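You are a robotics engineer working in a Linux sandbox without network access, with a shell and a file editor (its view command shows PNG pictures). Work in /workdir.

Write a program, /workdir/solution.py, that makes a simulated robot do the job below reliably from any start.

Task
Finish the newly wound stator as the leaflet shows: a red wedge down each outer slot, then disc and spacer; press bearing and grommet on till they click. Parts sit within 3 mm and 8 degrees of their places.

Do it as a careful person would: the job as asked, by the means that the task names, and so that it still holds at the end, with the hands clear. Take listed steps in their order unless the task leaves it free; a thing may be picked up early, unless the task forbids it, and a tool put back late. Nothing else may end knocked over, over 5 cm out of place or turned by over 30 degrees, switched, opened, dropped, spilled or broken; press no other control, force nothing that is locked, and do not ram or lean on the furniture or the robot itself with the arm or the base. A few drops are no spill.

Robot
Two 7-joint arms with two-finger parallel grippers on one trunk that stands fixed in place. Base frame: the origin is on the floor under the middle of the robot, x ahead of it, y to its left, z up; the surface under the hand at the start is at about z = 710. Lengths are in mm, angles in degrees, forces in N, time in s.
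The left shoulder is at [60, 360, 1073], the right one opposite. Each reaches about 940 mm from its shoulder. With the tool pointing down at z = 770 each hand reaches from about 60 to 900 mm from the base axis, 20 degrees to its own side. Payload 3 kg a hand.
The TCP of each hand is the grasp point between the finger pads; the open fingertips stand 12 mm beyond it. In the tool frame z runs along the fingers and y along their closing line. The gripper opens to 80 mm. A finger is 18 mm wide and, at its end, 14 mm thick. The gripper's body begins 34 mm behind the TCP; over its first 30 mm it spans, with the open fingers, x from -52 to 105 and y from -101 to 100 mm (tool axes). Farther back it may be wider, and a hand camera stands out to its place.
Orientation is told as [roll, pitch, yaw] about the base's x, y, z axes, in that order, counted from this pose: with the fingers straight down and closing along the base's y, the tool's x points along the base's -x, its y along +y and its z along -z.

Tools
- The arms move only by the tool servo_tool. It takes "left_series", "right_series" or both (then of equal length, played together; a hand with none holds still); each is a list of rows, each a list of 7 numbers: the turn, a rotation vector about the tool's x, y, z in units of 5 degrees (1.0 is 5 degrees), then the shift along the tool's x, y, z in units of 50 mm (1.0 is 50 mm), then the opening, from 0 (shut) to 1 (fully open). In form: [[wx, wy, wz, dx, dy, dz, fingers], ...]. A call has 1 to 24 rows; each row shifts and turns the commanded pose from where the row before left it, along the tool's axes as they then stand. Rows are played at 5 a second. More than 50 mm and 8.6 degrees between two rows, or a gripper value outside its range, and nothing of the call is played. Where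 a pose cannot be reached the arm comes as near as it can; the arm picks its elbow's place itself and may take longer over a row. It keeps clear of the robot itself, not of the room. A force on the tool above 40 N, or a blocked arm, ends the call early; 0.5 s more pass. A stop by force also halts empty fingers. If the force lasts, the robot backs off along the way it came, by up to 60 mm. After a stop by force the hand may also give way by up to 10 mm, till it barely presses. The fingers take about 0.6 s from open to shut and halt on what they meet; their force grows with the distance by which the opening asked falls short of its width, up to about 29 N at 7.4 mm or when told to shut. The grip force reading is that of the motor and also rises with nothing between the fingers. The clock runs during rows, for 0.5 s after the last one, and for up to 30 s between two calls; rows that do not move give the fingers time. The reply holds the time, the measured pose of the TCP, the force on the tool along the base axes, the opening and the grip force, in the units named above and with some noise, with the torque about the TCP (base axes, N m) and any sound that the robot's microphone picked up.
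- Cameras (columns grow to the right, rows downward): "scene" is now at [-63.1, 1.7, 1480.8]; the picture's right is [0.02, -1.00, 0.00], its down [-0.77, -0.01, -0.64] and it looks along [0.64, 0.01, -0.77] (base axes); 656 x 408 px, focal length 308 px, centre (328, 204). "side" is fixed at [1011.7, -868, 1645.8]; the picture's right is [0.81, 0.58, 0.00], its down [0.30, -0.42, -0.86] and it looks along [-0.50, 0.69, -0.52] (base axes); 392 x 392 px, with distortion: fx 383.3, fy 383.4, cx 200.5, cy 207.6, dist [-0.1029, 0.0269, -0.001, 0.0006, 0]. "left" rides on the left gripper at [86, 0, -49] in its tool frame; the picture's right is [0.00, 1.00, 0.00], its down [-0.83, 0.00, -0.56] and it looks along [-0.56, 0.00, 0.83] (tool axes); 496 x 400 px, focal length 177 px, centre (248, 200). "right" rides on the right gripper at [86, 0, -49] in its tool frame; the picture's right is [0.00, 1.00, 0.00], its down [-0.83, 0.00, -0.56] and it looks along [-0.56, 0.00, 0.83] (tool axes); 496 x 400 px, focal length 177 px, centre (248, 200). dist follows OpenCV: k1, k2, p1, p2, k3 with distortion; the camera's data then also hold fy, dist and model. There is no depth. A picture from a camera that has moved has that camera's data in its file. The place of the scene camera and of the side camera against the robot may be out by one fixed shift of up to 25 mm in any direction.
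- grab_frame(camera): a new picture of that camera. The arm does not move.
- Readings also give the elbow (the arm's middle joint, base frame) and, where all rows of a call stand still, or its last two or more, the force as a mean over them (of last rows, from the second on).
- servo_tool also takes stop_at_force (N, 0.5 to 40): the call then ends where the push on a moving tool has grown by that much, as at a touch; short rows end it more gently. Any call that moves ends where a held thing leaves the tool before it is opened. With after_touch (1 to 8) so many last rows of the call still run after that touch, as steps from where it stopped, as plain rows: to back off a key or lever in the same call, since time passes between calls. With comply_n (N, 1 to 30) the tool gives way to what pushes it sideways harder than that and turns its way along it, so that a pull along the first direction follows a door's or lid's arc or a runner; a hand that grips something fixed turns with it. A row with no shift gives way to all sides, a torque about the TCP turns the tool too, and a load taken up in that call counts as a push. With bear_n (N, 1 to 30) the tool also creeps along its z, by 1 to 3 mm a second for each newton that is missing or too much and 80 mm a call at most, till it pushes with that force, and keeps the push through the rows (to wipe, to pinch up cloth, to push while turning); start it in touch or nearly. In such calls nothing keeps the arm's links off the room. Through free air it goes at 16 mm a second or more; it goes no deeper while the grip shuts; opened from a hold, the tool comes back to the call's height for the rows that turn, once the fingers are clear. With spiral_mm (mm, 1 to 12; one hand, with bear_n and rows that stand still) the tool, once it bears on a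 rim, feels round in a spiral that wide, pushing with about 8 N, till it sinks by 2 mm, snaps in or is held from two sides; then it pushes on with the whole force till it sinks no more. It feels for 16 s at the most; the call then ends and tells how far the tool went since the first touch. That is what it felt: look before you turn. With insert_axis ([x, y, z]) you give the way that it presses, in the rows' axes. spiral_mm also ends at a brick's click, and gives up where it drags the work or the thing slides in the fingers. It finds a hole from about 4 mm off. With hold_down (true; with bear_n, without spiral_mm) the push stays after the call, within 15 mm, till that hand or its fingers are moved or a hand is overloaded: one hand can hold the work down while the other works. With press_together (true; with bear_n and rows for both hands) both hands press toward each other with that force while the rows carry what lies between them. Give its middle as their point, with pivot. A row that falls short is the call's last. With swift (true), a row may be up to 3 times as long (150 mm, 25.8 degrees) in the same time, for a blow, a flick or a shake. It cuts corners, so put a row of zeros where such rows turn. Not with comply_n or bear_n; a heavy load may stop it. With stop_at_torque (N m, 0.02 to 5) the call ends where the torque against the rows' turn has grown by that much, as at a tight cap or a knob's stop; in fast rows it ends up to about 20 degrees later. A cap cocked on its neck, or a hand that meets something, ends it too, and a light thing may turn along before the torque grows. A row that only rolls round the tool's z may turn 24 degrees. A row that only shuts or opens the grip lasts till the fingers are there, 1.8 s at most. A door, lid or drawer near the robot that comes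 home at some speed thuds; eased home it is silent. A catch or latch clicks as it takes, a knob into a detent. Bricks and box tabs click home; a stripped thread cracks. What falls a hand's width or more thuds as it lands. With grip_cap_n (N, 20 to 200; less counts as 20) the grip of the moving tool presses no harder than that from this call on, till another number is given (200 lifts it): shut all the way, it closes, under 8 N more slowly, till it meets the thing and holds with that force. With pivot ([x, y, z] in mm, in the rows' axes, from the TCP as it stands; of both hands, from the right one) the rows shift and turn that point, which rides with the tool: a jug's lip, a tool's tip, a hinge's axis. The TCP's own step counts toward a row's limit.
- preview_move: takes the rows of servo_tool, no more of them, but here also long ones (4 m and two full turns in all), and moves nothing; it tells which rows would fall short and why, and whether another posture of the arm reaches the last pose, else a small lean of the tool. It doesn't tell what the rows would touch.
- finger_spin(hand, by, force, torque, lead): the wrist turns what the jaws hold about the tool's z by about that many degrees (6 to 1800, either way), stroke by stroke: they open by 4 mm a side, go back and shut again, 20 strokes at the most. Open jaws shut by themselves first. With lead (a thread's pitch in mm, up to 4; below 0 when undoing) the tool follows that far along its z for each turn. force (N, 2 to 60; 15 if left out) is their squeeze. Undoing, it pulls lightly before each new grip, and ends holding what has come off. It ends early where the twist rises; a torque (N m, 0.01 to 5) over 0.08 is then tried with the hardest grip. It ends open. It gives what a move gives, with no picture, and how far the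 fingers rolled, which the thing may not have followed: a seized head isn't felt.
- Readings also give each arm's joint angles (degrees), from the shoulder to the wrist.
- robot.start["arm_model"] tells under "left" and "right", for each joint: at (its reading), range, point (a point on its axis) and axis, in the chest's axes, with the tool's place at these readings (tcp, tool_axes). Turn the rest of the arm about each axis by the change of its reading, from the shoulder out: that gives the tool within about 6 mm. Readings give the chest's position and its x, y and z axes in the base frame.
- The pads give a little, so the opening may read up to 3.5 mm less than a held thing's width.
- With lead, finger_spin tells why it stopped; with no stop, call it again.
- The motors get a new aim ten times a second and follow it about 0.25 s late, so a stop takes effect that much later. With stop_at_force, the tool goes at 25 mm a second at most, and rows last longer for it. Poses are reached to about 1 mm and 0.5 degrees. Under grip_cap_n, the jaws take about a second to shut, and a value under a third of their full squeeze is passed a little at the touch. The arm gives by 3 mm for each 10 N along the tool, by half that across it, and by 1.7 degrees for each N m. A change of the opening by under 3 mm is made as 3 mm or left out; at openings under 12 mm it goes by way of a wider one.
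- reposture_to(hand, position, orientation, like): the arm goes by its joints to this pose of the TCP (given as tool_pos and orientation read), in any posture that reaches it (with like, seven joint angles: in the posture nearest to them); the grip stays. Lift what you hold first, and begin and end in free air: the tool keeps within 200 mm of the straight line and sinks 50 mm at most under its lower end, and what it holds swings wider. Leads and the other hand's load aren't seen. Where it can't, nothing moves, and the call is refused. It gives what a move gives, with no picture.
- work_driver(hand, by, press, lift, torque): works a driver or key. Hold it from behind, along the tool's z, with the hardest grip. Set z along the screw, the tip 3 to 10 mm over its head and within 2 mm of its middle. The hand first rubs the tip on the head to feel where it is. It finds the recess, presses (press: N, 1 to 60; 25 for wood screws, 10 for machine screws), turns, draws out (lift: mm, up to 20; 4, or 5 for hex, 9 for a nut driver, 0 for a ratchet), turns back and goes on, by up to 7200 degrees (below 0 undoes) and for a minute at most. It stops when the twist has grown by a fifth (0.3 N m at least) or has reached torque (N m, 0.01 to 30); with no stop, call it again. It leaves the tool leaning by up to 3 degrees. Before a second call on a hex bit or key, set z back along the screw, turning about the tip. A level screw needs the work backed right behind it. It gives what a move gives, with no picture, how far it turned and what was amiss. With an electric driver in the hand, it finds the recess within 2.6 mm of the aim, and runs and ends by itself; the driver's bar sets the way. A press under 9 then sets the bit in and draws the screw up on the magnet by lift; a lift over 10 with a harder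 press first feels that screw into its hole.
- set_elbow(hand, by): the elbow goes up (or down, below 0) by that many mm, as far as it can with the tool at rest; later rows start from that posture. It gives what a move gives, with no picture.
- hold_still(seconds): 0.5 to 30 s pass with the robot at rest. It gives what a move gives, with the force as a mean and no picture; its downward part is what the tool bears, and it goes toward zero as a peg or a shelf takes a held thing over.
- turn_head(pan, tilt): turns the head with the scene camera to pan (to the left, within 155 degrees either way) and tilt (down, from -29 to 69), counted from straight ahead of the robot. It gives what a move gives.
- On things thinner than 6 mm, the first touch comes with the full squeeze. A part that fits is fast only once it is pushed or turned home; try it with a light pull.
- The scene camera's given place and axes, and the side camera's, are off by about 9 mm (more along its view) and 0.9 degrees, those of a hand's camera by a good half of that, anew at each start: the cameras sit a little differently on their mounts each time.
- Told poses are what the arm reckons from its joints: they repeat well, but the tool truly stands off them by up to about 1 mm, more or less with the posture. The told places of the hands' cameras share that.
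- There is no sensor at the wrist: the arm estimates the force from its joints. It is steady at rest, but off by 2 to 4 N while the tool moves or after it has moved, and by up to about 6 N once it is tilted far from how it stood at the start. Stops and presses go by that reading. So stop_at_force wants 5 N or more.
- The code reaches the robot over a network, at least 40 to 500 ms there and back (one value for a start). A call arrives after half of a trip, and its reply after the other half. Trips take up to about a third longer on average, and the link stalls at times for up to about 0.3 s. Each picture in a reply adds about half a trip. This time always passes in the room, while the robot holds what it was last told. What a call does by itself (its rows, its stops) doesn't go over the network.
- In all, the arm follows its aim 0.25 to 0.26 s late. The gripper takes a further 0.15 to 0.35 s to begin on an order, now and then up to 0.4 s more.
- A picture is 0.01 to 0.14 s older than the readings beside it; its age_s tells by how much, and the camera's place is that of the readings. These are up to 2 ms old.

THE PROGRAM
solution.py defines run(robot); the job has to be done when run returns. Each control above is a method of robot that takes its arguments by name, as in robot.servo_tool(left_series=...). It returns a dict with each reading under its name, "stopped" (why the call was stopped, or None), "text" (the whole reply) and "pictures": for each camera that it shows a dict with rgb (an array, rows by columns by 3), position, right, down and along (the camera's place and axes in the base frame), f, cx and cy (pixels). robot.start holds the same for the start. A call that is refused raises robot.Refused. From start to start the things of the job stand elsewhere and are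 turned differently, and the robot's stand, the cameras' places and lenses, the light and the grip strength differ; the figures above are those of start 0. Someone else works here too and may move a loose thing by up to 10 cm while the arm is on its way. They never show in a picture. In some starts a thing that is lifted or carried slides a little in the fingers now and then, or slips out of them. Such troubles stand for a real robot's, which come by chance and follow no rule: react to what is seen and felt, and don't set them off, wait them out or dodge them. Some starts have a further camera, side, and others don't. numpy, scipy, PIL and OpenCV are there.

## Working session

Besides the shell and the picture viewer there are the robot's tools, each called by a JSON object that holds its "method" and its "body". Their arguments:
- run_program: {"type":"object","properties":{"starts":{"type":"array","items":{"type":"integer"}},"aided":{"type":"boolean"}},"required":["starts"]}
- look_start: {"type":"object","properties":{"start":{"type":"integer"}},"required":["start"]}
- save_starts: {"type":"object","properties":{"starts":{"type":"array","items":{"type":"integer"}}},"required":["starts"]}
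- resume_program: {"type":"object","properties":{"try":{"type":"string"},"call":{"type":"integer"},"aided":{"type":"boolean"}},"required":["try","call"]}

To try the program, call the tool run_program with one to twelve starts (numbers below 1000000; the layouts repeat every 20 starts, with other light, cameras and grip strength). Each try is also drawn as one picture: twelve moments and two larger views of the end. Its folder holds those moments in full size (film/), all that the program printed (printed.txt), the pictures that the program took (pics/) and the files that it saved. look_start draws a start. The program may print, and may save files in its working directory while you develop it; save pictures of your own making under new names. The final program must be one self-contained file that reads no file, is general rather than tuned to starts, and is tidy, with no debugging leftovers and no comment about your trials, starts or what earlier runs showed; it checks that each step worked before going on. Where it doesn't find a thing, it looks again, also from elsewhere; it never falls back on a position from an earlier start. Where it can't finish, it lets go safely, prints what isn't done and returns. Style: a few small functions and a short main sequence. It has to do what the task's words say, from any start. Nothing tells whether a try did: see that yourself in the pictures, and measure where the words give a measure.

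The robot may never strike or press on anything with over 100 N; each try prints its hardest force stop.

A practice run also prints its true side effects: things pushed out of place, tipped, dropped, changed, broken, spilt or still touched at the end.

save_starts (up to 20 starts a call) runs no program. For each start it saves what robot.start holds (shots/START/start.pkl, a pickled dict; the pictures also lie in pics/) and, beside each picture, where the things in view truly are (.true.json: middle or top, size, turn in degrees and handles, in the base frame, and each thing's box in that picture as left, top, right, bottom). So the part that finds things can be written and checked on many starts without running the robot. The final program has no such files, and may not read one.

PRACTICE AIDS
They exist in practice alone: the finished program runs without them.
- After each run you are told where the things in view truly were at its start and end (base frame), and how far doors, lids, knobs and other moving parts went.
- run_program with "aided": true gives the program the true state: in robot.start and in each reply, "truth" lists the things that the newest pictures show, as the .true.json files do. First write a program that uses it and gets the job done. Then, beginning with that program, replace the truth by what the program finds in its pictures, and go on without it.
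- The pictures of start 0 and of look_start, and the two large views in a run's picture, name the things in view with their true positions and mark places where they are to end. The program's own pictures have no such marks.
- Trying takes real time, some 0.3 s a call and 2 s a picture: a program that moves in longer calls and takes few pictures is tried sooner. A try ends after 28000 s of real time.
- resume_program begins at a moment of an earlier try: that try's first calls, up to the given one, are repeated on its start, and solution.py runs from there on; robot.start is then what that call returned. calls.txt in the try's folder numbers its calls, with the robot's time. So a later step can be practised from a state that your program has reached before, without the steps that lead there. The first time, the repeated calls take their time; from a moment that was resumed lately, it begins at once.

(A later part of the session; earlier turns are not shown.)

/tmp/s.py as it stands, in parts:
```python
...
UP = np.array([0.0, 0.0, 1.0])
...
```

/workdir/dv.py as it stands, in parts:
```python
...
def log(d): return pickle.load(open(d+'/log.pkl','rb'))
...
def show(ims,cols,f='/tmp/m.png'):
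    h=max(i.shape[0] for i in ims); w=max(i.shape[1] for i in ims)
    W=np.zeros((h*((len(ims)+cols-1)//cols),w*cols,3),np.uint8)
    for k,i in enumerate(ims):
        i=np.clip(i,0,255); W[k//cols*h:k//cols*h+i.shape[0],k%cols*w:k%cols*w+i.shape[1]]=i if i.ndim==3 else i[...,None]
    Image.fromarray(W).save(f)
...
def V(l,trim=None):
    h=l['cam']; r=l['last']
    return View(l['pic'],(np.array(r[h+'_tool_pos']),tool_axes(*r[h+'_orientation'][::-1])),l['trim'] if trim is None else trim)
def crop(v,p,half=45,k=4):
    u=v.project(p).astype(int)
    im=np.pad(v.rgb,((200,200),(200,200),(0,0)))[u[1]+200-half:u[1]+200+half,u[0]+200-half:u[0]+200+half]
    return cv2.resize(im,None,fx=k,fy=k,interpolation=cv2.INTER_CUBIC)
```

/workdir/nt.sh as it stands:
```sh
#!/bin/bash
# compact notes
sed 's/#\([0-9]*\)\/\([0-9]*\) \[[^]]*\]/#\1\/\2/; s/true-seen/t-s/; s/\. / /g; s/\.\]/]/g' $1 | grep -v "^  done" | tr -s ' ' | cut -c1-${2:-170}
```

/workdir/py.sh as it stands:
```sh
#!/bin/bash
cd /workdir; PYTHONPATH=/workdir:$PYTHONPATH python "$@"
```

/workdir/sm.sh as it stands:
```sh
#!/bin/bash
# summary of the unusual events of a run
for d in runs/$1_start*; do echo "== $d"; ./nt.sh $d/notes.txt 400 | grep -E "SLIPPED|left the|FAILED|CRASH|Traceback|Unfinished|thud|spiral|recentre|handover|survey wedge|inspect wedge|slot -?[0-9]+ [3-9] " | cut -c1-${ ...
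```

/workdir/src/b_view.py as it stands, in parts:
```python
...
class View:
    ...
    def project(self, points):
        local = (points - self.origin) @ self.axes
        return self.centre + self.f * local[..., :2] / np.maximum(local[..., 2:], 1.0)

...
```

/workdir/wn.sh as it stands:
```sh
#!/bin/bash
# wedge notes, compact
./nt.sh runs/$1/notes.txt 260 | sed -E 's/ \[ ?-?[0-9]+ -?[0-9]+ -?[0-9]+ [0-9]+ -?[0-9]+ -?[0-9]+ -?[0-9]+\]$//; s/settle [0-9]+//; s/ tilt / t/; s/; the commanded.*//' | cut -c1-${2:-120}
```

{"method": "run_program", "body": {"starts": [110,111,112,113,114,115,116,117,118,119,127,133], "aided": true}}

```text
start 110: the program ran to its end; ended at 797 s after 548 calls; force stops 0; side effects: none; picture: runs/028_start110/film.png
truly, at the start (base frame, mm): long red wedge middle [463.0, -20.0, 735.0], turned -90.0 degrees; long red wedge middle [463.0, -52.0, 735.0], turned -90.0 degrees; long red wedge middle [463.0, -84.0, 735.0], turned -90.0 degrees; long red wedge middle [463.0, -116.0, 735.0], turned -90.0 degrees; long red wedge middle [463.0, -148.0, 735.0], turned -90.0 degrees; green insulating disc middle [547.0, 345.0, 731.0], turned -90.0 degrees; brass spacer middle [505.0, 204.0, 723.0], turned 135.0 degrees; orange sealed bearing middle [548.0, -139.0, 723.0], turned 124.0 degrees; black grommet middle [514.0, -5.0, 725.0], turned 70.0 degrees; wedge and disc board middle [515.0, 300.0, 720.0], turned -90.0 degrees; wedge and bearing board middle [515.0, -100.0, 720.0], turned -90.0 degrees; stator leaflet middle [706.0, 152.0, 844.0], turned -90.0 degrees; newly wound stator middle [515.0, 100.0, 781.0], turned -90.0 degrees; wedging block middle [515.0, 100.0, 730.0], turned -90.0 degrees
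truly, at the end (base frame, mm): long red wedge middle [503.0, 160.0, 767.0], turned -78.0 degrees; long red wedge middle [574.0, 81.0, 767.0], turned -18.0 degrees; long red wedge middle [474.0, 146.0, 767.0], turned -48.0 degrees; long red wedge middle [557.0, 54.0, 767.0], turned -48.0 degrees; long red wedge middle [457.0, 119.0, 767.0], turned -18.0 degrees; long red wedge middle [528.0, 39.0, 767.0], turned -78.0 degrees; long red wedge middle [535.0, 158.0, 767.0], turned -108.0 degrees; long red wedge middle [455.0, 87.0, 767.0], turned -166.0 degrees; long red wedge middle [561.0, 141.0, 767.0], turned -138.0 degrees; long red wedge middle [469.0, 58.0, 767.0], turned -138.0 degrees; long red wedge middle [576.0, 112.0, 767.0], turned -168.0 degrees; long red wedge middle [496.0, 41.0, 767.0], turned -108.0 degrees; green insulating disc middle [515.0, 100.0, 773.0], turned -91.0 degrees; brass spacer middle [515.0, 99.0, 783.0], turned -174.0 degrees; orange sealed bearing middle [515.0, 100.0, 794.0], turned 91.0 degrees; black grommet middle [515.0, 100.0, 835.0], turned 13.0 degrees
truly, parts that move: red side cutters handle turns from 0 (shut) to 38 (open) degrees: -0 at the start, -0 to -0 on the way, -0 at the end
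The stator is finished.

start 111: the program ran to its end; ended at 774 s after 429 calls; force stops 0; side effects: none; picture: runs/028_start111/film.png
truly, at the start (base frame, mm): long red wedge middle [458.0, 277.0, 735.0], turned -89.0 degrees; long red wedge middle [460.0, -121.0, 735.0], turned -89.0 degrees; long red wedge middle [460.0, -153.0, 735.0], turned -89.0 degrees; long red wedge middle [460.0, -185.0, 735.0], turned -89.0 degrees; long red wedge middle [459.0, 181.0, 735.0], turned -89.0 degrees; long red wedge middle [461.0, -217.0, 735.0], turned -89.0 degrees; long red wedge middle [459.0, 149.0, 735.0], turned -89.0 degrees; long red wedge middle [461.0, -249.0, 735.0], turned -89.0 degrees; long red wedge middle [460.0, 117.0, 735.0], turned -89.0 degrees; long red wedge middle [461.0, -281.0, 735.0], turned -89.0 degrees; green insulating disc middle [542.0, 243.0, 731.0], turned -89.0 degrees; brass spacer middle [514.0, 135.0, 723.0], turned -6.0 degrees; orange sealed bearing middle [556.0, -112.0, 723.0], turned -158.0 degrees; black grommet middle [510.0, -282.0, 725.0], turned 76.0 degrees; wedge and disc board middle [511.0, 198.0, 720.0], turned -89.0 degrees; stator leaflet middle [706.0, 52.0, 844.0], turned -90.0 degrees
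truly, at the end (base frame, mm): long red wedge middle [497.0, 59.0, 767.0], turned -74.0 degrees; long red wedge middle [574.0, -15.0, 767.0], turned -13.0 degrees; long red wedge middle [470.0, 43.0, 767.0], turned -44.0 degrees; long red wedge middle [559.0, -43.0, 767.0], turned -42.0 degrees; long red wedge middle [455.0, 14.0, 767.0], turned -14.0 degrees; long red wedge middle [532.0, -60.0, 767.0], turned -72.0 degrees; long red wedge middle [530.0, 60.0, 767.0], turned -104.0 degrees; long red wedge middle [455.0, -17.0, 767.0], turned -163.0 degrees; long red wedge middle [558.0, 44.0, 767.0], turned -135.0 degrees; long red wedge middle [472.0, -45.0, 767.0], turned -135.0 degrees; long red wedge middle [574.0, 17.0, 767.0], turned -165.0 degrees; long red wedge middle [500.0, -61.0, 767.0], turned -104.0 degrees; green insulating disc middle [514.0, -1.0, 773.0], turned -89.0 degrees; brass spacer middle [515.0, 0.0, 783.0], turned 38.0 degrees; orange sealed bearing middle [515.0, 0.0, 794.0], turned -138.0 degrees; black grommet middle [515.0, 0.0, 835.0], turned 76.0 degrees
The stator is finished.

start 112: the program ran to its end; ended at 934 s after 581 calls; force stops 0; side effects: none; picture: runs/028_start112/film.png
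truly, at the start (base frame, mm): long red wedge middle [563.0, -170.0, 735.0], turned -90.0 degrees; long red wedge middle [563.0, -202.0, 735.0], turned -90.0 degrees; long red wedge middle [563.0, -234.0, 735.0], turned -90.0 degrees; long red wedge middle [563.0, 134.0, 735.0], turned -90.0 degrees; long red wedge middle [563.0, -266.0, 735.0], turned -90.0 degrees; long red wedge middle [563.0, 102.0, 735.0], turned -90.0 degrees; long red wedge middle [563.0, -298.0, 735.0], turned -90.0 degrees; long red wedge middle [563.0, 70.0, 735.0], turned -90.0 degrees; long red wedge middle [563.0, -330.0, 735.0], turned -90.0 degrees; green insulating disc middle [647.0, 195.0, 731.0], turned -90.0 degrees; brass spacer middle [627.0, 75.0, 723.0], turned 78.0 degrees; orange sealed bearing middle [618.0, -228.0, 723.0], turned 16.0 degrees; black grommet middle [527.0, -233.0, 722.0], turned 157.0 degrees; wedge and disc board middle [615.0, 150.0, 720.0], turned -90.0 degrees; newly wound stator middle [615.0, -50.0, 781.0], turned -90.0 degrees; wedge and bearing board middle [615.0, -250.0, 720.0], turned -90.0 degrees
truly, at the end (base frame, mm): long red wedge middle [599.0, 10.0, 767.0], turned -73.0 degrees; long red wedge middle [675.0, -65.0, 767.0], turned -15.0 degrees; long red wedge middle [571.0, -7.0, 767.0], turned -45.0 degrees; long red wedge middle [659.0, -94.0, 767.0], turned -45.0 degrees; long red wedge middle [556.0, -34.0, 767.0], turned -16.0 degrees; long red wedge middle [632.0, -110.0, 767.0], turned -75.0 degrees; long red wedge middle [631.0, 10.0, 767.0], turned -104.0 degrees; long red wedge middle [556.0, -66.0, 767.0], turned -165.0 degrees; long red wedge middle [659.0, -6.0, 767.0], turned -135.0 degrees; long red wedge middle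 [572.0, -94.0, 767.0], turned -135.0 degrees; long red wedge middle [675.0, -34.0, 767.0], turned -164.0 degrees; long red wedge middle [600.0, -109.0, 767.0], turned -104.0 degrees; green insulating disc middle [615.0, -50.0, 773.0], turned -90.0 degrees; brass spacer middle [616.0, -50.0, 783.0], turned 133.0 degrees; orange sealed bearing middle [615.0, -50.0, 794.0], turned 16.0 degrees; black grommet middle [615.0, -50.0, 835.0], turned 156.0 degrees
The stator is finished.

start 113: the program ran to its end; ended at 793 s after 480 calls; force stops 0; side effects: none; picture: runs/028_start113/film.png
truly, at the start (base frame, mm): long red wedge middle [463.0, -170.0, 735.0], turned -90.0 degrees; long red wedge middle [463.0, -202.0, 735.0], turned -90.0 degrees; long red wedge middle [463.0, -234.0, 735.0], turned -90.0 degrees; long red wedge middle [463.0, -266.0, 735.0], turned -90.0 degrees; long red wedge middle [463.0, -298.0, 735.0], turned -90.0 degrees; long red wedge middle [463.0, -330.0, 735.0], turned -90.0 degrees; green insulating disc middle [547.0, 195.0, 731.0], turned -90.0 degrees; brass spacer middle [517.0, 70.0, 723.0], turned 133.0 degrees; orange sealed bearing middle [514.0, -274.0, 723.0], turned -13.0 degrees; black grommet middle [585.0, -313.0, 725.0], turned -117.0 degrees; wedge and bearing board middle [515.0, -250.0, 720.0], turned -90.0 degrees; wedge and disc board middle [515.0, 150.0, 720.0], turned -90.0 degrees; stator leaflet middle [706.0, 2.0, 844.0], turned -90.0 degrees; newly wound stator middle [515.0, -50.0, 781.0], turned -90.0 degrees; copper wire middle [630.0, 433.0, 718.0]; wedging block middle [515.0, -50.0, 730.0], turned -90.0 degrees
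truly, at the end (base frame, mm): long red wedge middle [501.0, 10.0, 767.0], turned -77.0 degrees; long red wedge middle [575.0, -67.0, 767.0], turned -17.0 degrees; long red wedge middle [473.0, -5.0, 767.0], turned -47.0 degrees; long red wedge middle [558.0, -95.0, 767.0], turned -47.0 degrees; long red wedge middle [456.0, -32.0, 767.0], turned -17.0 degrees; long red wedge middle [530.0, -110.0, 767.0], turned -78.0 degrees; long red wedge middle [533.0, 9.0, 767.0], turned -107.0 degrees; long red wedge middle [455.0, -64.0, 767.0], turned -168.0 degrees; long red wedge middle [561.0, -8.0, 767.0], turned -136.0 degrees; long red wedge middle [471.0, -92.0, 767.0], turned -138.0 degrees; long red wedge middle [576.0, -36.0, 767.0], turned -168.0 degrees; long red wedge middle [498.0, -109.0, 767.0], turned -105.0 degrees; green insulating disc middle [516.0, -50.0, 773.0], turned -90.0 degrees; brass spacer middle [516.0, -50.0, 783.0], turned -176.0 degrees; orange sealed bearing middle [515.0, -50.0, 794.0], turned -12.0 degrees; black grommet middle [515.0, -50.0, 835.0], turned -114.0 degrees
truly, parts that move: red side cutters handle turns from 0 (shut) to 38 (open) degrees: -0 at the start, -0 to -0 on the way, -0 at the end
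The stator is finished.

start 114: the program ran to its end; ended at 636 s after 429 calls; force stops 0; side effects: none; picture: runs/028_start114/film.png
truly, at the start (base frame, mm): long red wedge middle [509.0, -63.0, 735.0], turned -89.0 degrees; long red wedge middle [509.0, -95.0, 735.0], turned -89.0 degrees; long red wedge middle [513.0, 266.0, 735.0], turned -90.0 degrees; long red wedge middle [510.0, -127.0, 735.0], turned -89.0 degrees; long red wedge middle [513.0, 234.0, 735.0], turned -90.0 degrees; long red wedge middle [510.0, -159.0, 735.0], turned -89.0 degrees; long red wedge middle [513.0, 202.0, 735.0], turned -90.0 degrees; long red wedge middle [513.0, 170.0, 735.0], turned -90.0 degrees; green insulating disc middle [597.0, 295.0, 731.0], turned -90.0 degrees; brass spacer middle [598.0, 170.0, 723.0], turned -78.0 degrees; orange sealed bearing middle [568.0, -131.0, 723.0], turned -8.0 degrees; black grommet middle [475.0, -177.0, 722.0], turned -158.0 degrees; wedge and disc board middle [565.0, 250.0, 720.0], turned -90.0 degrees; newly wound stator middle [565.0, 50.0, 781.0], turned -90.0 degrees; stator leaflet middle [756.0, 102.0, 844.0], turned -90.0 degrees; wedging block middle [565.0, 50.0, 730.0], turned -90.0 degrees
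truly, at the end (base frame, mm): long red wedge middle [549.0, 109.0, 767.0], turned -75.0 degrees; long red wedge middle [624.0, 34.0, 767.0], turned -14.0 degrees; long red wedge middle [521.0, 93.0, 767.0], turned -45.0 degrees; long red wedge middle [609.0, 7.0, 767.0], turned -44.0 degrees; long red wedge middle [505.0, 65.0, 767.0], turned -15.0 degrees; long red wedge middle [581.0, -10.0, 767.0], turned -75.0 degrees; long red wedge middle [581.0, 110.0, 767.0], turned -105.0 degrees; long red wedge middle [505.0, 34.0, 767.0], turned -165.0 degrees; long red wedge middle [608.0, 94.0, 767.0], turned -135.0 degrees; long red wedge middle [521.0, 6.0, 767.0], turned -136.0 degrees; long red wedge middle [624.0, 66.0, 767.0], turned -165.0 degrees; long red wedge middle [549.0, -10.0, 767.0], turned -105.0 degrees; green insulating disc middle [565.0, 50.0, 773.0], turned -90.0 degrees; brass spacer middle [565.0, 50.0, 783.0], turned -105.0 degrees; orange sealed bearing middle [565.0, 50.0, 794.0], turned -9.0 degrees; black grommet middle [565.0, 50.0, 835.0], turned -164.0 degrees
truly, parts that move: red side cutters handle turns from 0 (shut) to 38 (open) degrees: -0 at the start, -0 to -0 on the way, -0 at the end
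The stator is finished.

start 115: the program ran to its end; ended at 671 s after 468 calls; force stops 0; side effects: none; picture: runs/028_start115/film.png
truly, at the start (base frame, mm): long red wedge middle [463.0, 180.0, 735.0], turned -90.0 degrees; long red wedge middle [463.0, 148.0, 735.0], turned -90.0 degrees; long red wedge middle [463.0, 84.0, 735.0], turned -90.0 degrees; long red wedge middle [463.0, 52.0, 735.0], turned -90.0 degrees; long red wedge middle [463.0, 20.0, 735.0], turned -90.0 degrees; green insulating disc middle [547.0, 145.0, 731.0], turned -90.0 degrees; brass spacer middle [572.0, 14.0, 723.0], turned -72.0 degrees; orange sealed bearing middle [531.0, -361.0, 723.0], turned -148.0 degrees; black grommet middle [517.0, -307.0, 725.0], turned 178.0 degrees; stator leaflet middle [706.0, -48.0, 844.0], turned -90.0 degrees; wedge and disc board middle [515.0, 100.0, 720.0], turned -90.0 degrees; newly wound stator middle [515.0, -100.0, 781.0], turned -90.0 degrees; wedge and bearing board middle [515.0, -300.0, 720.0], turned -90.0 degrees; wedging block middle [515.0, -100.0, 730.0], turned -90.0 degrees; copper wire middle [630.0, 383.0, 718.0]; work cloth middle [878.0, 144.0, 711.0], its own corners [[597.0, 541.0, 712.0], [647.0, -273.0, 710.0], [1125.0, -211.0, 710.0], [1115.0, 525.0, 711.0]], 100% lying open
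truly, at the end (base frame, mm): long red wedge middle [499.0, -41.0, 767.0], turned -75.0 degrees; long red wedge middle [574.0, -117.0, 767.0], turned -15.0 degrees; long red wedge middle [471.0, -56.0, 767.0], turned -45.0 degrees; long red wedge middle [558.0, -144.0, 767.0], turned -45.0 degrees; long red wedge middle [455.0, -84.0, 767.0], turned -15.0 degrees; long red wedge middle [530.0, -160.0, 767.0], turned -75.0 degrees; long red wedge middle [531.0, -41.0, 767.0], turned -105.0 degrees; long red wedge middle [455.0, -116.0, 767.0], turned -165.0 degrees; long red wedge middle [559.0, -57.0, 767.0], turned -135.0 degrees; long red wedge middle [471.0, -144.0, 767.0], turned -136.0 degrees; long red wedge middle [574.0, -85.0, 767.0], turned -165.0 degrees; long red wedge middle [498.0, -160.0, 767.0], turned -104.0 degrees; green insulating disc middle [515.0, -100.0, 773.0], turned -90.0 degrees; brass spacer middle [515.0, -100.0, 783.0], turned -87.0 degrees; orange sealed bearing middle [515.0, -100.0, 794.0], turned -148.0 degrees; black grommet middle [515.0, -100.0, 835.0], turned 178.0 degrees
The stator is finished.

start 116: the program ran to its end; ended at 740 s after 490 calls; force stops 0; side effects: none; picture: runs/028_start116/film.png
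truly, at the start (base frame, mm): long red wedge middle [513.0, -220.0, 735.0], turned -90.0 degrees; long red wedge middle [513.0, 148.0, 735.0], turned -90.0 degrees; long red wedge middle [513.0, -252.0, 735.0], turned -90.0 degrees; long red wedge middle [513.0, 116.0, 735.0], turned -90.0 degrees; long red wedge middle [513.0, 84.0, 735.0], turned -90.0 degrees; long red wedge middle [513.0, 52.0, 735.0], turned -90.0 degrees; long red wedge middle [513.0, 20.0, 735.0], turned -90.0 degrees; green insulating disc middle [597.0, 145.0, 731.0], turned -90.0 degrees; brass spacer middle [561.0, 45.0, 723.0], turned 130.0 degrees; orange sealed bearing middle [565.0, -324.0, 723.0], turned -179.0 degrees; black grommet middle [601.0, -383.0, 725.0], turned 41.0 degrees; stator leaflet middle [756.0, -48.0, 844.0], turned -90.0 degrees; wedge and disc board middle [565.0, 100.0, 720.0], turned -90.0 degrees; wedge and bearing board middle [565.0, -300.0, 720.0], turned -90.0 degrees; newly wound stator middle [565.0, -100.0, 781.0], turned -90.0 degrees; wedging block middle [565.0, -100.0, 730.0], turned -90.0 degrees
truly, at the end (base frame, mm): long red wedge middle [550.0, -40.0, 767.0], turned -77.0 degrees; long red wedge middle [625.0, -117.0, 767.0], turned -16.0 degrees; long red wedge middle [522.0, -56.0, 767.0], turned -47.0 degrees; long red wedge middle [608.0, -145.0, 767.0], turned -46.0 degrees; long red wedge middle [506.0, -83.0, 767.0], turned -16.0 degrees; long red wedge middle [580.0, -160.0, 767.0], turned -75.0 degrees; long red wedge middle [582.0, -41.0, 767.0], turned -106.0 degrees; long red wedge middle [505.0, -116.0, 767.0], turned -166.0 degrees; long red wedge middle [610.0, -57.0, 767.0], turned -137.0 degrees; long red wedge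 middle [521.0, -143.0, 767.0], turned -136.0 degrees; long red wedge middle [625.0, -85.0, 767.0], turned -166.0 degrees; long red wedge middle [548.0, -159.0, 767.0], turned -107.0 degrees; green insulating disc middle [565.0, -100.0, 773.0], turned -90.0 degrees; brass spacer middle [565.0, -100.0, 783.0], turned 172.0 degrees; orange sealed bearing middle [565.0, -100.0, 794.0], turned -179.0 degrees; black grommet middle [565.0, -100.0, 835.0], turned 40.0 degrees
The stator is finished.

start 117: the program ran to its end; ended at 546 s after 418 calls; force stops 0; side effects: none; picture: runs/028_start117/film.png
truly, at the start (base frame, mm): long red wedge middle [510.0, -134.0, 735.0], turned -93.0 degrees; long red wedge middle [508.0, -166.0, 735.0], turned -93.0 degrees; long red wedge middle [507.0, -198.0, 735.0], turned -93.0 degrees; long red wedge middle [513.0, 184.0, 735.0], turned -90.0 degrees; long red wedge middle [505.0, -230.0, 735.0], turned -93.0 degrees; long red wedge middle [513.0, 152.0, 735.0], turned -90.0 degrees; long red wedge middle [503.0, -262.0, 735.0], turned -93.0 degrees; long red wedge middle [513.0, 120.0, 735.0], turned -90.0 degrees; long red wedge middle [501.0, -294.0, 735.0], turned -93.0 degrees; green insulating disc middle [597.0, 245.0, 731.0], turned -90.0 degrees; brass spacer middle [565.0, 155.0, 723.0], turned -112.0 degrees; orange sealed bearing middle [554.0, -165.0, 723.0], turned 132.0 degrees; black grommet middle [615.0, -167.0, 725.0], turned -41.0 degrees; wedge and disc board middle [565.0, 200.0, 720.0], turned -90.0 degrees; newly wound stator middle [565.0, 0.0, 781.0], turned -90.0 degrees; wedging block middle [565.0, 0.0, 730.0], turned -90.0 degrees
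truly, at the end (base frame, mm): long red wedge middle [425.0, 179.0, 714.0], turned -90.0 degrees; long red wedge middle [624.0, -16.0, 767.0], turned -15.0 degrees; long red wedge middle [521.0, 43.0, 767.0], turned -46.0 degrees; long red wedge middle [609.0, -44.0, 767.0], turned -45.0 degrees; long red wedge middle [506.0, 16.0, 767.0], turned -14.0 degrees; long red wedge middle [581.0, -60.0, 767.0], turned -77.0 degrees; long red wedge middle [505.0, -16.0, 767.0], turned -165.0 degrees; long red wedge middle [521.0, -44.0, 767.0], turned -135.0 degrees; long red wedge middle [624.0, 15.0, 767.0], turned -165.0 degrees; long red wedge middle [549.0, -60.0, 767.0], turned -105.0 degrees; green insulating disc middle [597.0, 245.0, 731.0], turned -90.0 degrees; brass spacer middle [565.0, 155.0, 723.0], turned -112.0 degrees; orange sealed bearing middle [554.0, -166.0, 723.0], turned 132.0 degrees; black grommet middle [615.0, -168.0, 725.0], turned -41.0 degrees; copper wire middle [680.0, 483.0, 718.0]; wedge and bearing board middle [557.0, -217.0, 720.0], turned -93.0 degrees
Stopped: a wedge does not go into its slot. Not done: wedges, disc, spacer, bearing, grommet.

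start 118: the program ran to its end; ended at 634 s after 456 calls; force stops 0; side effects: none; picture: runs/028_start118/film.png
truly, at the start (base frame, mm): long red wedge middle [463.0, 330.0, 735.0], turned -90.0 degrees; long red wedge middle [463.0, -70.0, 735.0], turned -90.0 degrees; long red wedge middle [463.0, -102.0, 735.0], turned -90.0 degrees; long red wedge middle [463.0, -134.0, 735.0], turned -90.0 degrees; long red wedge middle [463.0, 202.0, 735.0], turned -90.0 degrees; long red wedge middle [463.0, -198.0, 735.0], turned -90.0 degrees; long red wedge middle [463.0, 170.0, 735.0], turned -90.0 degrees; long red wedge middle [463.0, -230.0, 735.0], turned -90.0 degrees; green insulating disc middle [547.0, 295.0, 731.0], turned -90.0 degrees; brass spacer middle [563.0, 160.0, 723.0], turned 140.0 degrees; orange sealed bearing middle [594.0, -167.0, 723.0], turned -83.0 degrees; black grommet middle [424.0, -65.0, 721.0], turned -163.0 degrees; wedge and disc board middle [515.0, 250.0, 720.0], turned -90.0 degrees; stator leaflet middle [706.0, 102.0, 844.0], turned -90.0 degrees; newly wound stator middle [515.0, 50.0, 781.0], turned -90.0 degrees; wedge and bearing board middle [515.0, -150.0, 720.0], turned -90.0 degrees
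truly, at the end (base frame, mm): long red wedge middle [497.0, 109.0, 767.0], turned -73.0 degrees; long red wedge middle [575.0, 35.0, 767.0], turned -14.0 degrees; long red wedge middle [470.0, 92.0, 767.0], turned -46.0 degrees; long red wedge middle [559.0, 7.0, 767.0], turned -45.0 degrees; long red wedge middle [455.0, 64.0, 767.0], turned -15.0 degrees; long red wedge middle [532.0, -10.0, 767.0], turned -74.0 degrees; long red wedge middle [530.0, 110.0, 767.0], turned -105.0 degrees; long red wedge middle [456.0, 32.0, 767.0], turned -164.0 degrees; long red wedge middle [558.0, 94.0, 767.0], turned -134.0 degrees; long red wedge middle [472.0, 5.0, 767.0], turned -134.0 degrees; long red wedge middle [574.0, 67.0, 767.0], turned -164.0 degrees; long red wedge middle [500.0, -10.0, 767.0], turned -102.0 degrees; green insulating disc middle [515.0, 50.0, 773.0], turned -90.0 degrees; brass spacer middle [515.0, 50.0, 783.0], turned 118.0 degrees; orange sealed bearing middle [515.0, 50.0, 794.0], turned -83.0 degrees; black grommet middle [515.0, 50.0, 835.0], turned -162.0 degrees
truly, parts that move: red side cutters handle turns from 0 (shut) to 38 (open) degrees: -0 at the start, -0 to -0 on the way, -0 at the end
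The stator is finished.

start 119: the program ran to its end; ended at 802 s after 530 calls; force stops 0; side effects: none; picture: runs/028_start119/film.png
truly, at the start (base frame, mm): long red wedge middle [500.0, -119.0, 735.0], turned -86.0 degrees; long red wedge middle [505.0, 244.0, 735.0], turned -91.0 degrees; long red wedge middle [502.0, -151.0, 735.0], turned -86.0 degrees; long red wedge middle [504.0, 212.0, 735.0], turned -91.0 degrees; long red wedge middle [503.0, 180.0, 735.0], turned -91.0 degrees; long red wedge middle [502.0, 148.0, 735.0], turned -91.0 degrees; long red wedge middle [502.0, 116.0, 735.0], turned -91.0 degrees; green insulating disc middle [589.0, 239.0, 731.0], turned -91.0 degrees; brass spacer middle [586.0, 144.0, 723.0], turned -91.0 degrees; orange sealed bearing middle [641.0, -202.0, 722.0], turned 161.0 degrees; black grommet middle [596.0, -100.0, 725.0], turned 2.0 degrees; wedge and bearing board middle [557.0, -195.0, 720.0], turned -86.0 degrees; newly wound stator middle [565.0, 0.0, 781.0], turned -90.0 degrees; wedging block middle [565.0, 0.0, 730.0], turned -90.0 degrees; wedge and disc board middle [556.0, 195.0, 720.0], turned -91.0 degrees; stator leaflet middle [756.0, 52.0, 844.0], turned -90.0 degrees
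truly, at the end (base frame, mm): long red wedge middle [521.0, 43.0, 767.0], turned -45.0 degrees; long red wedge middle [609.0, -44.0, 767.0], turned -45.0 degrees; long red wedge middle [506.0, 16.0, 767.0], turned -16.0 degrees; long red wedge middle [581.0, 60.0, 767.0], turned -105.0 degrees; long red wedge middle [505.0, -16.0, 767.0], turned -166.0 degrees; long red wedge middle [609.0, 43.0, 767.0], turned -135.0 degrees; green insulating disc middle [565.0, 0.0, 773.0], turned -91.0 degrees; brass spacer middle [565.0, 0.0, 783.0], turned -124.0 degrees; orange sealed bearing middle [565.0, 0.0, 794.0], turned 157.0 degrees; black grommet middle [610.0, -83.0, 728.0], turned -157.0 degrees; copper wire middle [680.0, 483.0, 718.0]
truly, parts that move: red side cutters handle turns from 0 (shut) to 38 (open) degrees: -0 at the start, -0 to -0 on the way, -0 at the end
Stopped: the grommet was not found, or could not be picked up. Not done: grommet.

start 127: the program ran to its end; ended at 841 s after 533 calls; force stops 0; side effects: none; picture: runs/028_start127/film.png
truly, at the start (base frame, mm): long red wedge middle [463.0, -70.0, 735.0], turned -90.0 degrees; long red wedge middle [463.0, 298.0, 735.0], turned -90.0 degrees; long red wedge middle [463.0, -102.0, 735.0], turned -90.0 degrees; long red wedge middle [463.0, 266.0, 735.0], turned -90.0 degrees; long red wedge middle [463.0, -134.0, 735.0], turned -90.0 degrees; long red wedge middle [463.0, 234.0, 735.0], turned -90.0 degrees; long red wedge middle [463.0, -166.0, 735.0], turned -90.0 degrees; long red wedge middle [463.0, 202.0, 735.0], turned -90.0 degrees; long red wedge middle [463.0, 170.0, 735.0], turned -90.0 degrees; long red wedge middle [463.0, -230.0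, 735.0], turned -90.0 degrees; green insulating disc middle [547.0, 295.0, 731.0], turned -90.0 degrees; brass spacer middle [547.0, 200.0, 723.0], turned -90.0 degrees; orange sealed bearing middle [516.0, -240.0, 723.0], turned 161.0 degrees; black grommet middle [632.0, -205.0, 717.0], turned -135.0 degrees; wedge and disc board middle [515.0, 250.0, 720.0], turned -90.0 degrees; newly wound stator middle [515.0, 50.0, 781.0], turned -90.0 degrees
truly, at the end (base frame, mm): long red wedge middle [498.0, 109.0, 767.0], turned -74.0 degrees; long red wedge middle [470.0, 93.0, 767.0], turned -45.0 degrees; long red wedge middle [559.0, 7.0, 767.0], turned -44.0 degrees; long red wedge middle [455.0, 65.0, 767.0], turned -14.0 degrees; long red wedge middle [531.0, -10.0, 767.0], turned -74.0 degrees; long red wedge middle [530.0, 109.0, 767.0], turned -105.0 degrees; long red wedge middle [455.0, 33.0, 767.0], turned -164.0 degrees; long red wedge middle [557.0, 94.0, 767.0], turned -135.0 degrees; long red wedge middle [472.0, 6.0, 767.0], turned -133.0 degrees; long red wedge middle [574.0, 66.0, 767.0], turned -164.0 degrees; long red wedge middle [500.0, -10.0, 767.0], turned -104.0 degrees; green insulating disc middle [515.0, 50.0, 773.0], turned -90.0 degrees; brass spacer middle [515.0, 50.0, 783.0], turned -103.0 degrees; orange sealed bearing middle [515.0, 50.0, 794.0], turned 161.0 degrees; black grommet middle [515.0, 50.0, 835.0], turned -78.0 degrees; copper wire middle [630.0, 533.0, 718.0]
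The stator is finished.

start 133: the program ran to its end; ended at 297 s after 230 calls; force stops 0; side effects: none; picture: runs/028_start133/film.png
truly, at the start (base frame, mm): long red wedge middle [463.0, -170.0, 735.0], turned -90.0 degrees; long red wedge middle [463.0, -202.0, 735.0], turned -90.0 degrees; long red wedge middle [463.0, -234.0, 735.0], turned -90.0 degrees; long red wedge middle [463.0, 134.0, 735.0], turned -90.0 degrees; long red wedge middle [463.0, -266.0, 735.0], turned -90.0 degrees; long red wedge middle [463.0, 102.0, 735.0], turned -90.0 degrees; long red wedge middle [463.0, -298.0, 735.0], turned -90.0 degrees; long red wedge middle [463.0, 70.0, 735.0], turned -90.0 degrees; long red wedge middle [463.0, -330.0, 735.0], turned -90.0 degrees; green insulating disc middle [547.0, 195.0, 731.0], turned -90.0 degrees; brass spacer middle [517.0, 70.0, 723.0], turned 133.0 degrees; orange sealed bearing middle [514.0, -274.0, 723.0], turned -13.0 degrees; black grommet middle [585.0, -313.0, 725.0], turned -117.0 degrees; wedge and bearing board middle [515.0, -250.0, 720.0], turned -90.0 degrees; newly wound stator middle [515.0, -50.0, 781.0], turned -90.0 degrees; stator leaflet middle [706.0, 2.0, 844.0], turned -90.0 degrees
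truly, at the end (base frame, mm): long red wedge middle [463.0, 230.0, 735.0], turned -90.0 degrees; long red wedge middle [575.0, -65.0, 767.0], turned -15.0 degrees; long red wedge middle [463.0, 198.0, 735.0], turned -90.0 degrees; long red wedge middle [379.0, 131.0, 714.0], turned -90.0 degrees; long red wedge middle [463.0, 166.0, 735.0], turned -90.0 degrees; long red wedge middle [463.0, -234.0, 735.0], turned -90.0 degrees; long red wedge middle [463.0, 134.0, 735.0], turned -90.0 degrees; long red wedge middle [463.0, -266.0, 735.0], turned -90.0 degrees; long red wedge middle [463.0, 102.0, 735.0], turned -90.0 degrees; long red wedge middle [463.0, -298.0, 735.0], turned -90.0 degrees; long red wedge middle [463.0, 70.0, 735.0], turned -90.0 degrees; long red wedge middle [463.0, -330.0, 735.0], turned -90.0 degrees; green insulating disc middle [547.0, 195.0, 731.0], turned -90.0 degrees; brass spacer middle [517.0, 70.0, 723.0], turned 133.0 degrees; orange sealed bearing middle [514.0, -274.0, 723.0], turned -13.0 degrees; black grommet middle [585.0, -313.0, 725.0], turned -117.0 degrees
Stopped: a wedge does not go into its slot. Not done: wedges, disc, spacer, bearing, grommet.
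```

```bash
cd /workdir; ./sm.sh 028 110 | awk '!/slot -?[0-9]+ [4-9] /' | head -90
```

```text
== runs/028_start110
== runs/028_start111
 spiral #416/100 t-s [-1.9 0.3 0.2] tilt 1 [ -0.3 -1.1 828.3] 21.6 
== runs/028_start112
 slot 75 3 5 depth -1.2 [0.6 0.3 1.2] [615.4 -49.9 767.7 0.5] settle 3 [ 61 45 -28 109 -24 14 80]
 slot 165 3 5 depth 0.3 [-0.1 -0.2 -0.3] [615.7 -49.9 768.1 -0.1] settle 2 [ 19 38 17 112 41 29 70]
== runs/028_start113
 slot -45 3 5 depth -2.0 [ 0.7 -0.5 2 ] [516 -49.7 768.4 0.1] settle 4 [ 81 54 -39 95 2 44 98]
 slot 75 3 5 depth -0.1 [0.3 0.3 0.1] [515.8 -50 767.6 -1.8] settle 0 [ 86 43 -43 125 -4 10 76]
== runs/028_start114
== runs/028_start115
TRAVEL FAILED [573.3 -77.2 823.6] [504 -19.1 870.3] None [-29.3, 98.5, 92.7, 126.9, -121.3, 114.1, 118.6]
 recentre 15.0
 recentre 14.7
== runs/028_start116
 slot 15 3 5 depth 1.5 [-1 -0.3 -1.5] [564.7 -99.6 767.8 -0.3] settle 5 [ 70 53 -42 100 6 49 108]
 slot 15 3 8 depth 1.5 [-1.1 -0 -1.5] [564.7 -99.6 767.8 -0.3] [ 70 53 -42 100 6 49 108]
== runs/028_start117
 slot 165 3 5 depth 0.2 [-0.3 -0 -0.2] [564.8 -0.8 767.8 -0.7] settle 0 [ 16 30 18 125 50 26 60]
 slot 105 3 5 depth 0.3 [ 0.5 0.1 -0.3] [564.7 -1.1 768.3 -0.2] settle 0 [ 16 41 11 100 13 63 33]
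Traceback (most recent call last):
<run_path>.Unfinished: a wedge does not go into its slot
== runs/028_start118
== runs/028_start119
#416 ['stopped in row 1 (right hand): the held thing left the tool; the commanded pose is now the measured one
SLIPPED
Traceback (most recent call last):
<run_path>.Unfinished: the grommet was not found, or could not be picked up
== runs/028_start127
 handover #495/108 t-s [-0.1 -0.3 -0.5] tilt 89 [ 0.2 -0.3 -0.5] 18.5 13.6 [1.7, 0.4, -0.8]
== runs/028_start133
 slot -45 3 5 depth 3.0 [-0.4 0.5 -3 ] [515.3 -50 767.9 0.5] settle 0 [ 82 56 -39 94 3 43 98]
 slot -45 3 8 depth 4.3 [-0.3 0.6 -4.3] [515.3 -50 767.9 0.5] [ 82 56 -39 94 3 43 98]
Traceback (most recent call last):
<run_path>.Unfinished: a wedge does not go into its slot
```

```bash
cd /workdir; ./wn.sh 028_start117 170 | grep -n "" | sed -n '28,62p'; echo; ./wn.sh 028_start133 170 | sed -n '1,26p'
```

```text
28: slot -135 0 5 depth 6.6 [-0.5 0.1 -6.6] [564.7 0.2 768.1 -0.4] 
29:take #203/50 t-s [-0.6 -0.3 1 ] t0 1.7 rack 0.93 [-1 -1.4 -0.5] 
30: slid [-0.4 0 -0 ] #206/51 t-s [-0.6 -0.3 0.6] t1 face 151 held 0.95 held 0.94
31: slot -105 0 5 depth 8.8 [ 0.1 0.4 -8.8] [564.8 0.2 768.2 -0.5] 
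32:take #223/53 t-s [-0 0.9 0.8] t0 1.5 rack 0.97 [-0.8 -0.9 -1.5] 
33: slid [1.5 0.1 0 ] #226/54 t-s [-0.8 0.6 0.6] t0 face 144 held 0.84
34: slot 165 0 5 depth 0.7 [-0.1 0.1 -0.7] [564.9 -1.1 768 -0.7] 
35: slid [-0.2 0.1 0 ] #230/55 t-s [-1.2 -0.3 -0.1] t0 face 139 held 0.82 held 0.84
36: slot 165 1 5 depth 0.6 [ 0.1 -0.2 -0.6] [564.8 -0.9 768.3 -0.7] 
37: slid [ 0.1 0.1 -0 ] #234/56 t-s [-0.5 0.8 0.9] t0 face 140 held 0.81 held 0.81
38: slot 165 2 5 depth 0.5 [ 0.4 0 -0.5] [564.9 -1.1 768 -0.6] 
39: slid [ 0.7 -0 -0 ] #238/57 t-s [-1.9 -0.3 0.9] t0 face 142 held 0.81 held 0.8
40: slot 165 3 5 depth 0.2 [-0.3 -0 -0.2] [564.8 -0.8 767.8 -0.7] 
41: slid [-1.6 -0.1 -0 ] #242/58 t-s [-0.3 0 -0.9] t0 face 139 held 0.79 held 0.62
42: slot 165 4 5 depth -0.3 [-0.4 -0.5 0.3] [564.9 -0.9 768.2 -0.6] 
43: slid [ 1.3 0.2 -0 ] #248/59 t-s [-1.6 -0.8 -0.1] t0 face 145 held 0.86
44: slot 165 5 5 depth 1.3 [ 0.6 -0.4 -1.3] [564.8 -1 767.7 -0.6] 
45: slid [-1.9 -0.3 0 ] #252/60 t-s [ 0.1 -0 -0.2] t0 face 138 held 0.84 held 0.83
46: slot 165 6 5 depth 7.9 [ 0.5 -0.5 -7.9] [565 -0.9 768 -0.5] 
47:take #264/62 t-s [-0.2 0.9 0.9] t0 1.7 rack 0.96 [-0.9 -0 -1.7] 
48: slid [0.5 0.3 0 ] #267/63 t-s [-0.1 0.7 0.3] t1 face 146 held 0.89 held 0.9
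49: slot 135 0 5 depth 4.1 [ 0.4 -0.3 -4.1] [564.7 -1.1 767.9 -0.5] 
50: slot 135 0 8 depth 7.5 [ 0.4 -0.6 -7.5] [564.7 -1.1 767.9 -0.5]
51:take #281/65 t-s [0 0.7 0.3] t0 1.5 rack 0.96 [-0.3 -0.1 -1.6] 
52: slid [ 3 0.2 -0 ] #284/66 t-s [-3 1.3 0.4] t0 face 145 held 0.81
53: slot 105 0 5 depth 0.1 [ 0.3 0.7 -0.1] [564.8 -1.3 768.1 -0.1] 
54: slid [ 0.1 -0.1 -0 ] #288/67 t-s [-2.9 0.5 0.5] t0 face 143 held 0.76 held 0.75
55: slot 105 1 5 depth 0.3 [ 0.7 -0.3 -0.3] [564.8 -1.1 768.1 -0.2] 
56: slid [0.3 0.2 0 ] #295/68 t-s [-3.3 0.3 0.4] t0 face 140 held 0.81 held 0.83
57: slot 105 2 5 depth 0.2 [ 0.6 0.6 -0.2] [564.9 -1.2 767.9 -0.2] 
58: slid [ 0.2 -0.2 0 ] #301/69 t-s [-3.4 0.6 -0.2] t0 face 140 held 0.74 held 0.68
59: slot 105 3 5 depth 0.3 [ 0.5 0.1 -0.3] [564.7 -1.1 768.3 -0.2] 
60: slid [-0 0.1 0 ] #305/70 t-s [-3.1 0.7 0.1] t0 face 141 held 0.79 held 0.77
61: slot 105 4 5 depth -2.2 [ 0.5 -0.3 2.2] [564.7 -1.4 768.2 -0.2] 
62: slid [1 0 0] #310/71 t-s [-4.5 0.3 -0.2] t1 face 139 held 0.74 held 0.73

right [ 88.4 0.4 -56.5 -26.7 -26.3 86.9] [515 -50.3 768.4 0 0 0 ]
left [ 93.4 -3.8 -58.9 -26.2 -26.6 86.5] [514.9 -49.9 767.8 0 0 -0 ]
take #51/20 t-s [ 0.7 -0.5 0.5] t0 1.4 rack 0.86 [-0.5 0.3 -0.2] 
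 slot -15 0 5 depth 8.2 [-0.3 0.1 -8.2] [515.1 -49.7 768.2 0.1] face 111 held 0.28 
take #69/23 t-s [ 0.4 -0.3 0.6] t0 1.4 rack 0.83 [-0.6 0.3 0.2] 
 slid [0 0.4 4.6] #72/24 t-s [-0.1 -0.7 -3.9] t1 face 113 held 0.91
 slot -45 0 5 depth -2.3 [0.5 0.1 2.3] [515.2 -49.7 767.7 0.1] 
 slid [ 0 -0.1 0.6] #77/25 t-s [-0 -0.8 -4.7] t1 face 111 held 0.83
 slot -45 1 5 depth 3.3 [-0.3 0.1 -3.3] [515.4 -49.5 768.1 0.2] 
 slot -45 1 8 depth 3.3 [-0.3 0.2 -3.3] [515.4 -49.5 768.1 0.2]
 slid [ 0 -0.1 0.1] #82/26 t-s [ 0.9 -0.1 -4.8] t1 face 110 held 0.84
 slot -45 2 5 depth 4.3 [ 0 0.5 -4.3] [515.1 -49.9 768 0.2] 
 slot -45 2 8 depth 4.0 [ 0 0.5 -4 ] [515.1 -49.9 768 0.2]
 slid [0 0.1 1.4] #88/27 t-s [ 0.3 -0.4 -6.1] t1 face 109 held 0.81
 slot -45 3 5 depth 3.0 [-0.4 0.5 -3 ] [515.3 -50 767.9 0.5] 
 slot -45 3 8 depth 4.3 [-0.3 0.6 -4.3] [515.3 -50 767.9 0.5]
 slid [0 0 0.8] #93/28 t-s [ 1.2 -0.8 -4.3] t0 face 113 held 0.86
 slot -45 4 5 depth 3.3 [ 0.4 -0.4 -3.3] [514.5 -49.2 767.5 0.8] 
 slot -45 4 8 depth 3.2 [ 0.4 -0.4 -3.2] [514.5 -49.2 767.5 0.8]
 slid [-0 0.1 -0.1] #102/29 t-s [ 0.2 0.4 -4.2] t0 face 114 held 0.82
 slot -45 5 5 depth -4.0 [-0 -0.9 4 ] [515.5 -49.7 768.1 0.4] 
 slid [-0 -0.1 -0.2] #110/30 t-s [-0 -0.1 -3.7] t0 face 113 held 0.86
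 slot -45 6 5 depth 3.6 [ 0.2 -0.4 -3.6] [515.2 -49.4 767.8 0.3] 
 slot -45 6 8 depth 3.3 [ 0.1 -0.3 -3.3] [515.2 -49.4 767.8 0.3]
 slid [ 0 -0.1 0.8] #115/31 t-s [ 0.3 0.4 -5.3] t0 face 109 held 0.81
 slot -45 7 5 depth -4.2 [ 0.8 -0.4 4.2] [515.6 -49.7 768 0.8] 
```

```bash
cd /workdir; cat dv.py; ./wn.sh 028_start117 170 | sed -n '63,72p'; ./wn.sh 028_start119 200 | sed -n '/grommet/,$p' | head -50
```

```text
import glob,pickle,time,numpy as np
from PIL import Image
np.set_printoptions(suppress=True,precision=2,linewidth=200)
for _f in sorted(glob.glob('/workdir/src/[a-z]_*.py')): exec(compile(open(_f).read(),_f,'exec'))
def log(d): return pickle.load(open(d+'/log.pkl','rb'))
def tru(L,name):
    o={}
    for l in L:
        for t in l['truth'] or []:
            if name in t['name']: o[tuple(t['centre'])]=t
    return list(o.values())
def show(ims,cols,f='/tmp/m.png'):
    h=max(i.shape[0] for i in ims); w=max(i.shape[1] for i in ims)
    W=np.zeros((h*((len(ims)+cols-1)//cols),w*cols,3),np.uint8)
    for k,i in enumerate(ims):
        i=np.clip(i,0,255); W[k//cols*h:k//cols*h+i.shape[0],k%cols*w:k%cols*w+i.shape[1]]=i if i.ndim==3 else i[...,None]
    Image.fromarray(W).save(f)
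D13=[f'runs/013_start{s}' for s in (1,2,3,4,6,7,8,9,12,18,19)]
def V(l,trim=None):
    h=l['cam']; r=l['last']
    return View(l['pic'],(np.array(r[h+'_tool_pos']),tool_axes(*r[h+'_orientation'][::-1])),l['trim'] if trim is None else trim)
def crop(v,p,half=45,k=4):
    u=v.project(p).astype(int)
    im=np.pad(v.rgb,((200,200),(200,200),(0,0)))[u[1]+200-half:u[1]+200+half,u[0]+200-half:u[0]+200+half]
    return cv2.resize(im,None,fx=k,fy=k,interpolation=cv2.INTER_CUBIC)
 slot 105 5 5 depth 0.5 [ 0.2 -0.1 -0.5] [564.8 -1.1 768.3 -0.2] 
 slid [-5.8 -0.4 -0 ] #314/72 t-s [ 1.2 1.2 -0.3] t0 face 140 held 0.73 held 0.74
 slot 105 6 5 depth 0.4 [-0.1 0.2 -0.4] [564.6 -1.2 768.1 -0.1] 
 slid [ 3.5 0.5 -0 ] #318/73 t-s [-2.5 0.5 -0.4] t0 face 146 held 0.87
 slot 105 7 5 depth 0.4 [ 0.7 0.1 -0.4] [564.9 -1.3 768.2 -0.1] 
 slid [ 1.8 -0.1 -0 ] #322/74 t-s [-4 0.5 -0.2] t0 face 143 held 0.76 held 0.72
 slot 105 8 5 depth 0.4 [ 0.8 -0.4 -0.4] [564.7 -1.2 768.1 -0.1] 
 slid [0.1 0.1 0 ] #327/75 t-s [-3.7 0.5 -0.1] t0 face 140 held 0.8 held 0.79
 slot 105 9 5 depth -2.7 [ 0.5 -0.2 2.7] [564.6 -1.3 768.1 -0.2] 
 slid [ 1.7 -0 0 ] #334/76 t-s [-5.8 0.8 0.3] t0 face 142 held 0.74 held 0.7
 survey grommet 0.68[ 32 -97 724] 0.04[106 -96 733] 0.00[ -61 -184 734] -0.03[ -2 -19 776]
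 inspect grommet #403/101 t-s [-0.4 -0.6 -0.3] t0 score 0.76 [-0.4 -0.2 10 ] [0.1, -0.2, -10.1]
 inspect grommet #409/104 t-s [-0.2 -0.4 -0.7] t0 score 0.73 [-0.4 0.3 10 ] [0.1, 14.7, -40.1]
 down [ 0.5 -0.5 0.8] room -1  settle 0
 grip 13.7 [ 0.2 0 14 ]
 held [-1.4 0.1 -3 ] #415/105 t-s [-0.3 -0 -3.8] t5 score 0.32 [-11.2 2.7 55.8] 17.1 [564.7 0.4 767.9 0 0 -0.2] face 85
#416 ['stopped in row 1 (right hand): the held thing left the tool
SLIPPED
 felt 0 0 [ -0.3 -0.4 838.2]
 survey grommet 0.13[ 49 -55 759] 0.12[ 45 -79 725] 0.02[105 -96 735] 0.00[ -61 -179 738]
 inspect grommet #432/110 t-s [ -8.7 -23.8 -36.9] t112 score -0.16 [ 6 -1.7 7.8] [-0.1, 0.0, -45.0]
 inspect grommet #438/113 t-s [-1.3 1 -0 ] t112 score -0.02 [ 7.1 -6.9 1.5] [0.1, 0.0, -54.9]
 survey grommet 0.03[ 57 46 751] 0.00[ 8 234 721] 0.00[166 312 732] -0.00[ 77 59 724]
 survey grommet 0.26[ 45 -81 725] 0.06[104 -97 735] 0.00[ -59 -172 738] 0.00[ -59 -202 724]
 inspect grommet #456/120 t-s [ 1.4 -1.2 1.7] t112 score 0.03 [-8.1 -5.8 0.6] [0.1, -0.1, -50.0]
 survey grommet 0.00[228 362 728] 0.00[223 278 736] 0.00[226 457 715] -0.08[-57 246 734]
 survey grommet 0.00[-45 14 784] -0.02[ 50 -255 728] -0.06[-13 -13 777] -0.09[-66 -10 756]
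 survey grommet 0.10[ 36 67 757] -0.01[-63 278 727] -0.03[-42 52 759] -0.04[ -2 239 711]
 inspect grommet #480/129 t-s [ 8.3 -163.1 -29.9] t112 score -0.07 [0.5 9.8 1.9] [-0.1, 0.0, 64.9]
 survey grommet 0.00[-45 57 752] 0.00[-69 110 728] -0.06[ -2 71 778] -0.12[ 49 -139 725]
 survey grommet 0.00[ 56 -143 719] 0.00[-68 181 732] -0.07[-19 -3 777] -0.08[ 58 157 718]
 survey grommet 0.00[ -57 -284 726] -0.06[ 120 -364 717] -0.16[ 12 -306 720] -0.18[ 109 -508 736]
 survey grommet 0.00[ 32 245 717] 0.00[ 7 245 721] 0.00[145 263 731] 0.00[143 415 730]
 survey grommet 0.00[ -87 -125 720] 0.00[ -85 -171 718] 0.00[ -95 -123 721] -0.06[-123 -434 721]
 survey grommet 0.00[-80 136 713] 0.00[-23 153 732] 0.00[-25 245 734] -0.10[-125 472 724]
 survey grommet 0.07[-64 111 723] 0.00[-88 117 719] -0.03[-58 27 754] -0.08[-34 -0 785]
 survey grommet 0.05[-66 58 725] 0.02[ -75 -104 734] -0.01[-61 -25 757] -0.05[-72 -75 727]
Traceback (most recent call last):
 File "solution.py", line 1229, in run
 fit_ring_on(hand, bench, part)
 ~~~~~~~~~~~^^^^^^^^^^^^^^^^^^^
 File "solution.py", line 1180, in fit_ring_on
 hand, held = fetch(hand, bench, part, guesses)
 ~~~~~^^^^^^^^^^^^^^^^^^^^^^^^^^^^
 File "solution.py", line 901, in fetch
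 raise Unfinished(f"the {part.name} was not found, or could not be picked up")
<run_path>.Unfinished: the grommet was not found, or could not be picked up
```

```bash
cd /workdir; cat > t20.py <<'EOF'
from dv import *
ims=[]
for d,idx in (('028_start117',(54,60,66,67,72,73)),('028_start133',(21,24,25,26,27,28))):
    L=log('runs/'+d)
    for i in idx:
        l=L[i]; v=V(l); p=v.tool[0]
        T=[t for t in l['truth'] if 'red wedge' in t['name']]
        t=min(T,key=lambda t:np.linalg.norm(t['centre']-p))
        c=np.array(t['centre']); 
        im=crop(v,c-8*UP,26,6).copy()
        u0=v.project(c-8*UP).astype(int)-26
        u=(v.project(c-17*UP)-u0)*6
        cv2.circle(im,tuple(int(x) for x in u),2,(0,255,0),-1)
        cv2.putText(im,f'{d[-3:]} {i}',(3,14),0,0.5,(255,255,0),1)
        ims.append(im)
show(ims,4)
EOF
./py.sh t20.py
```

```text
(no output)
```

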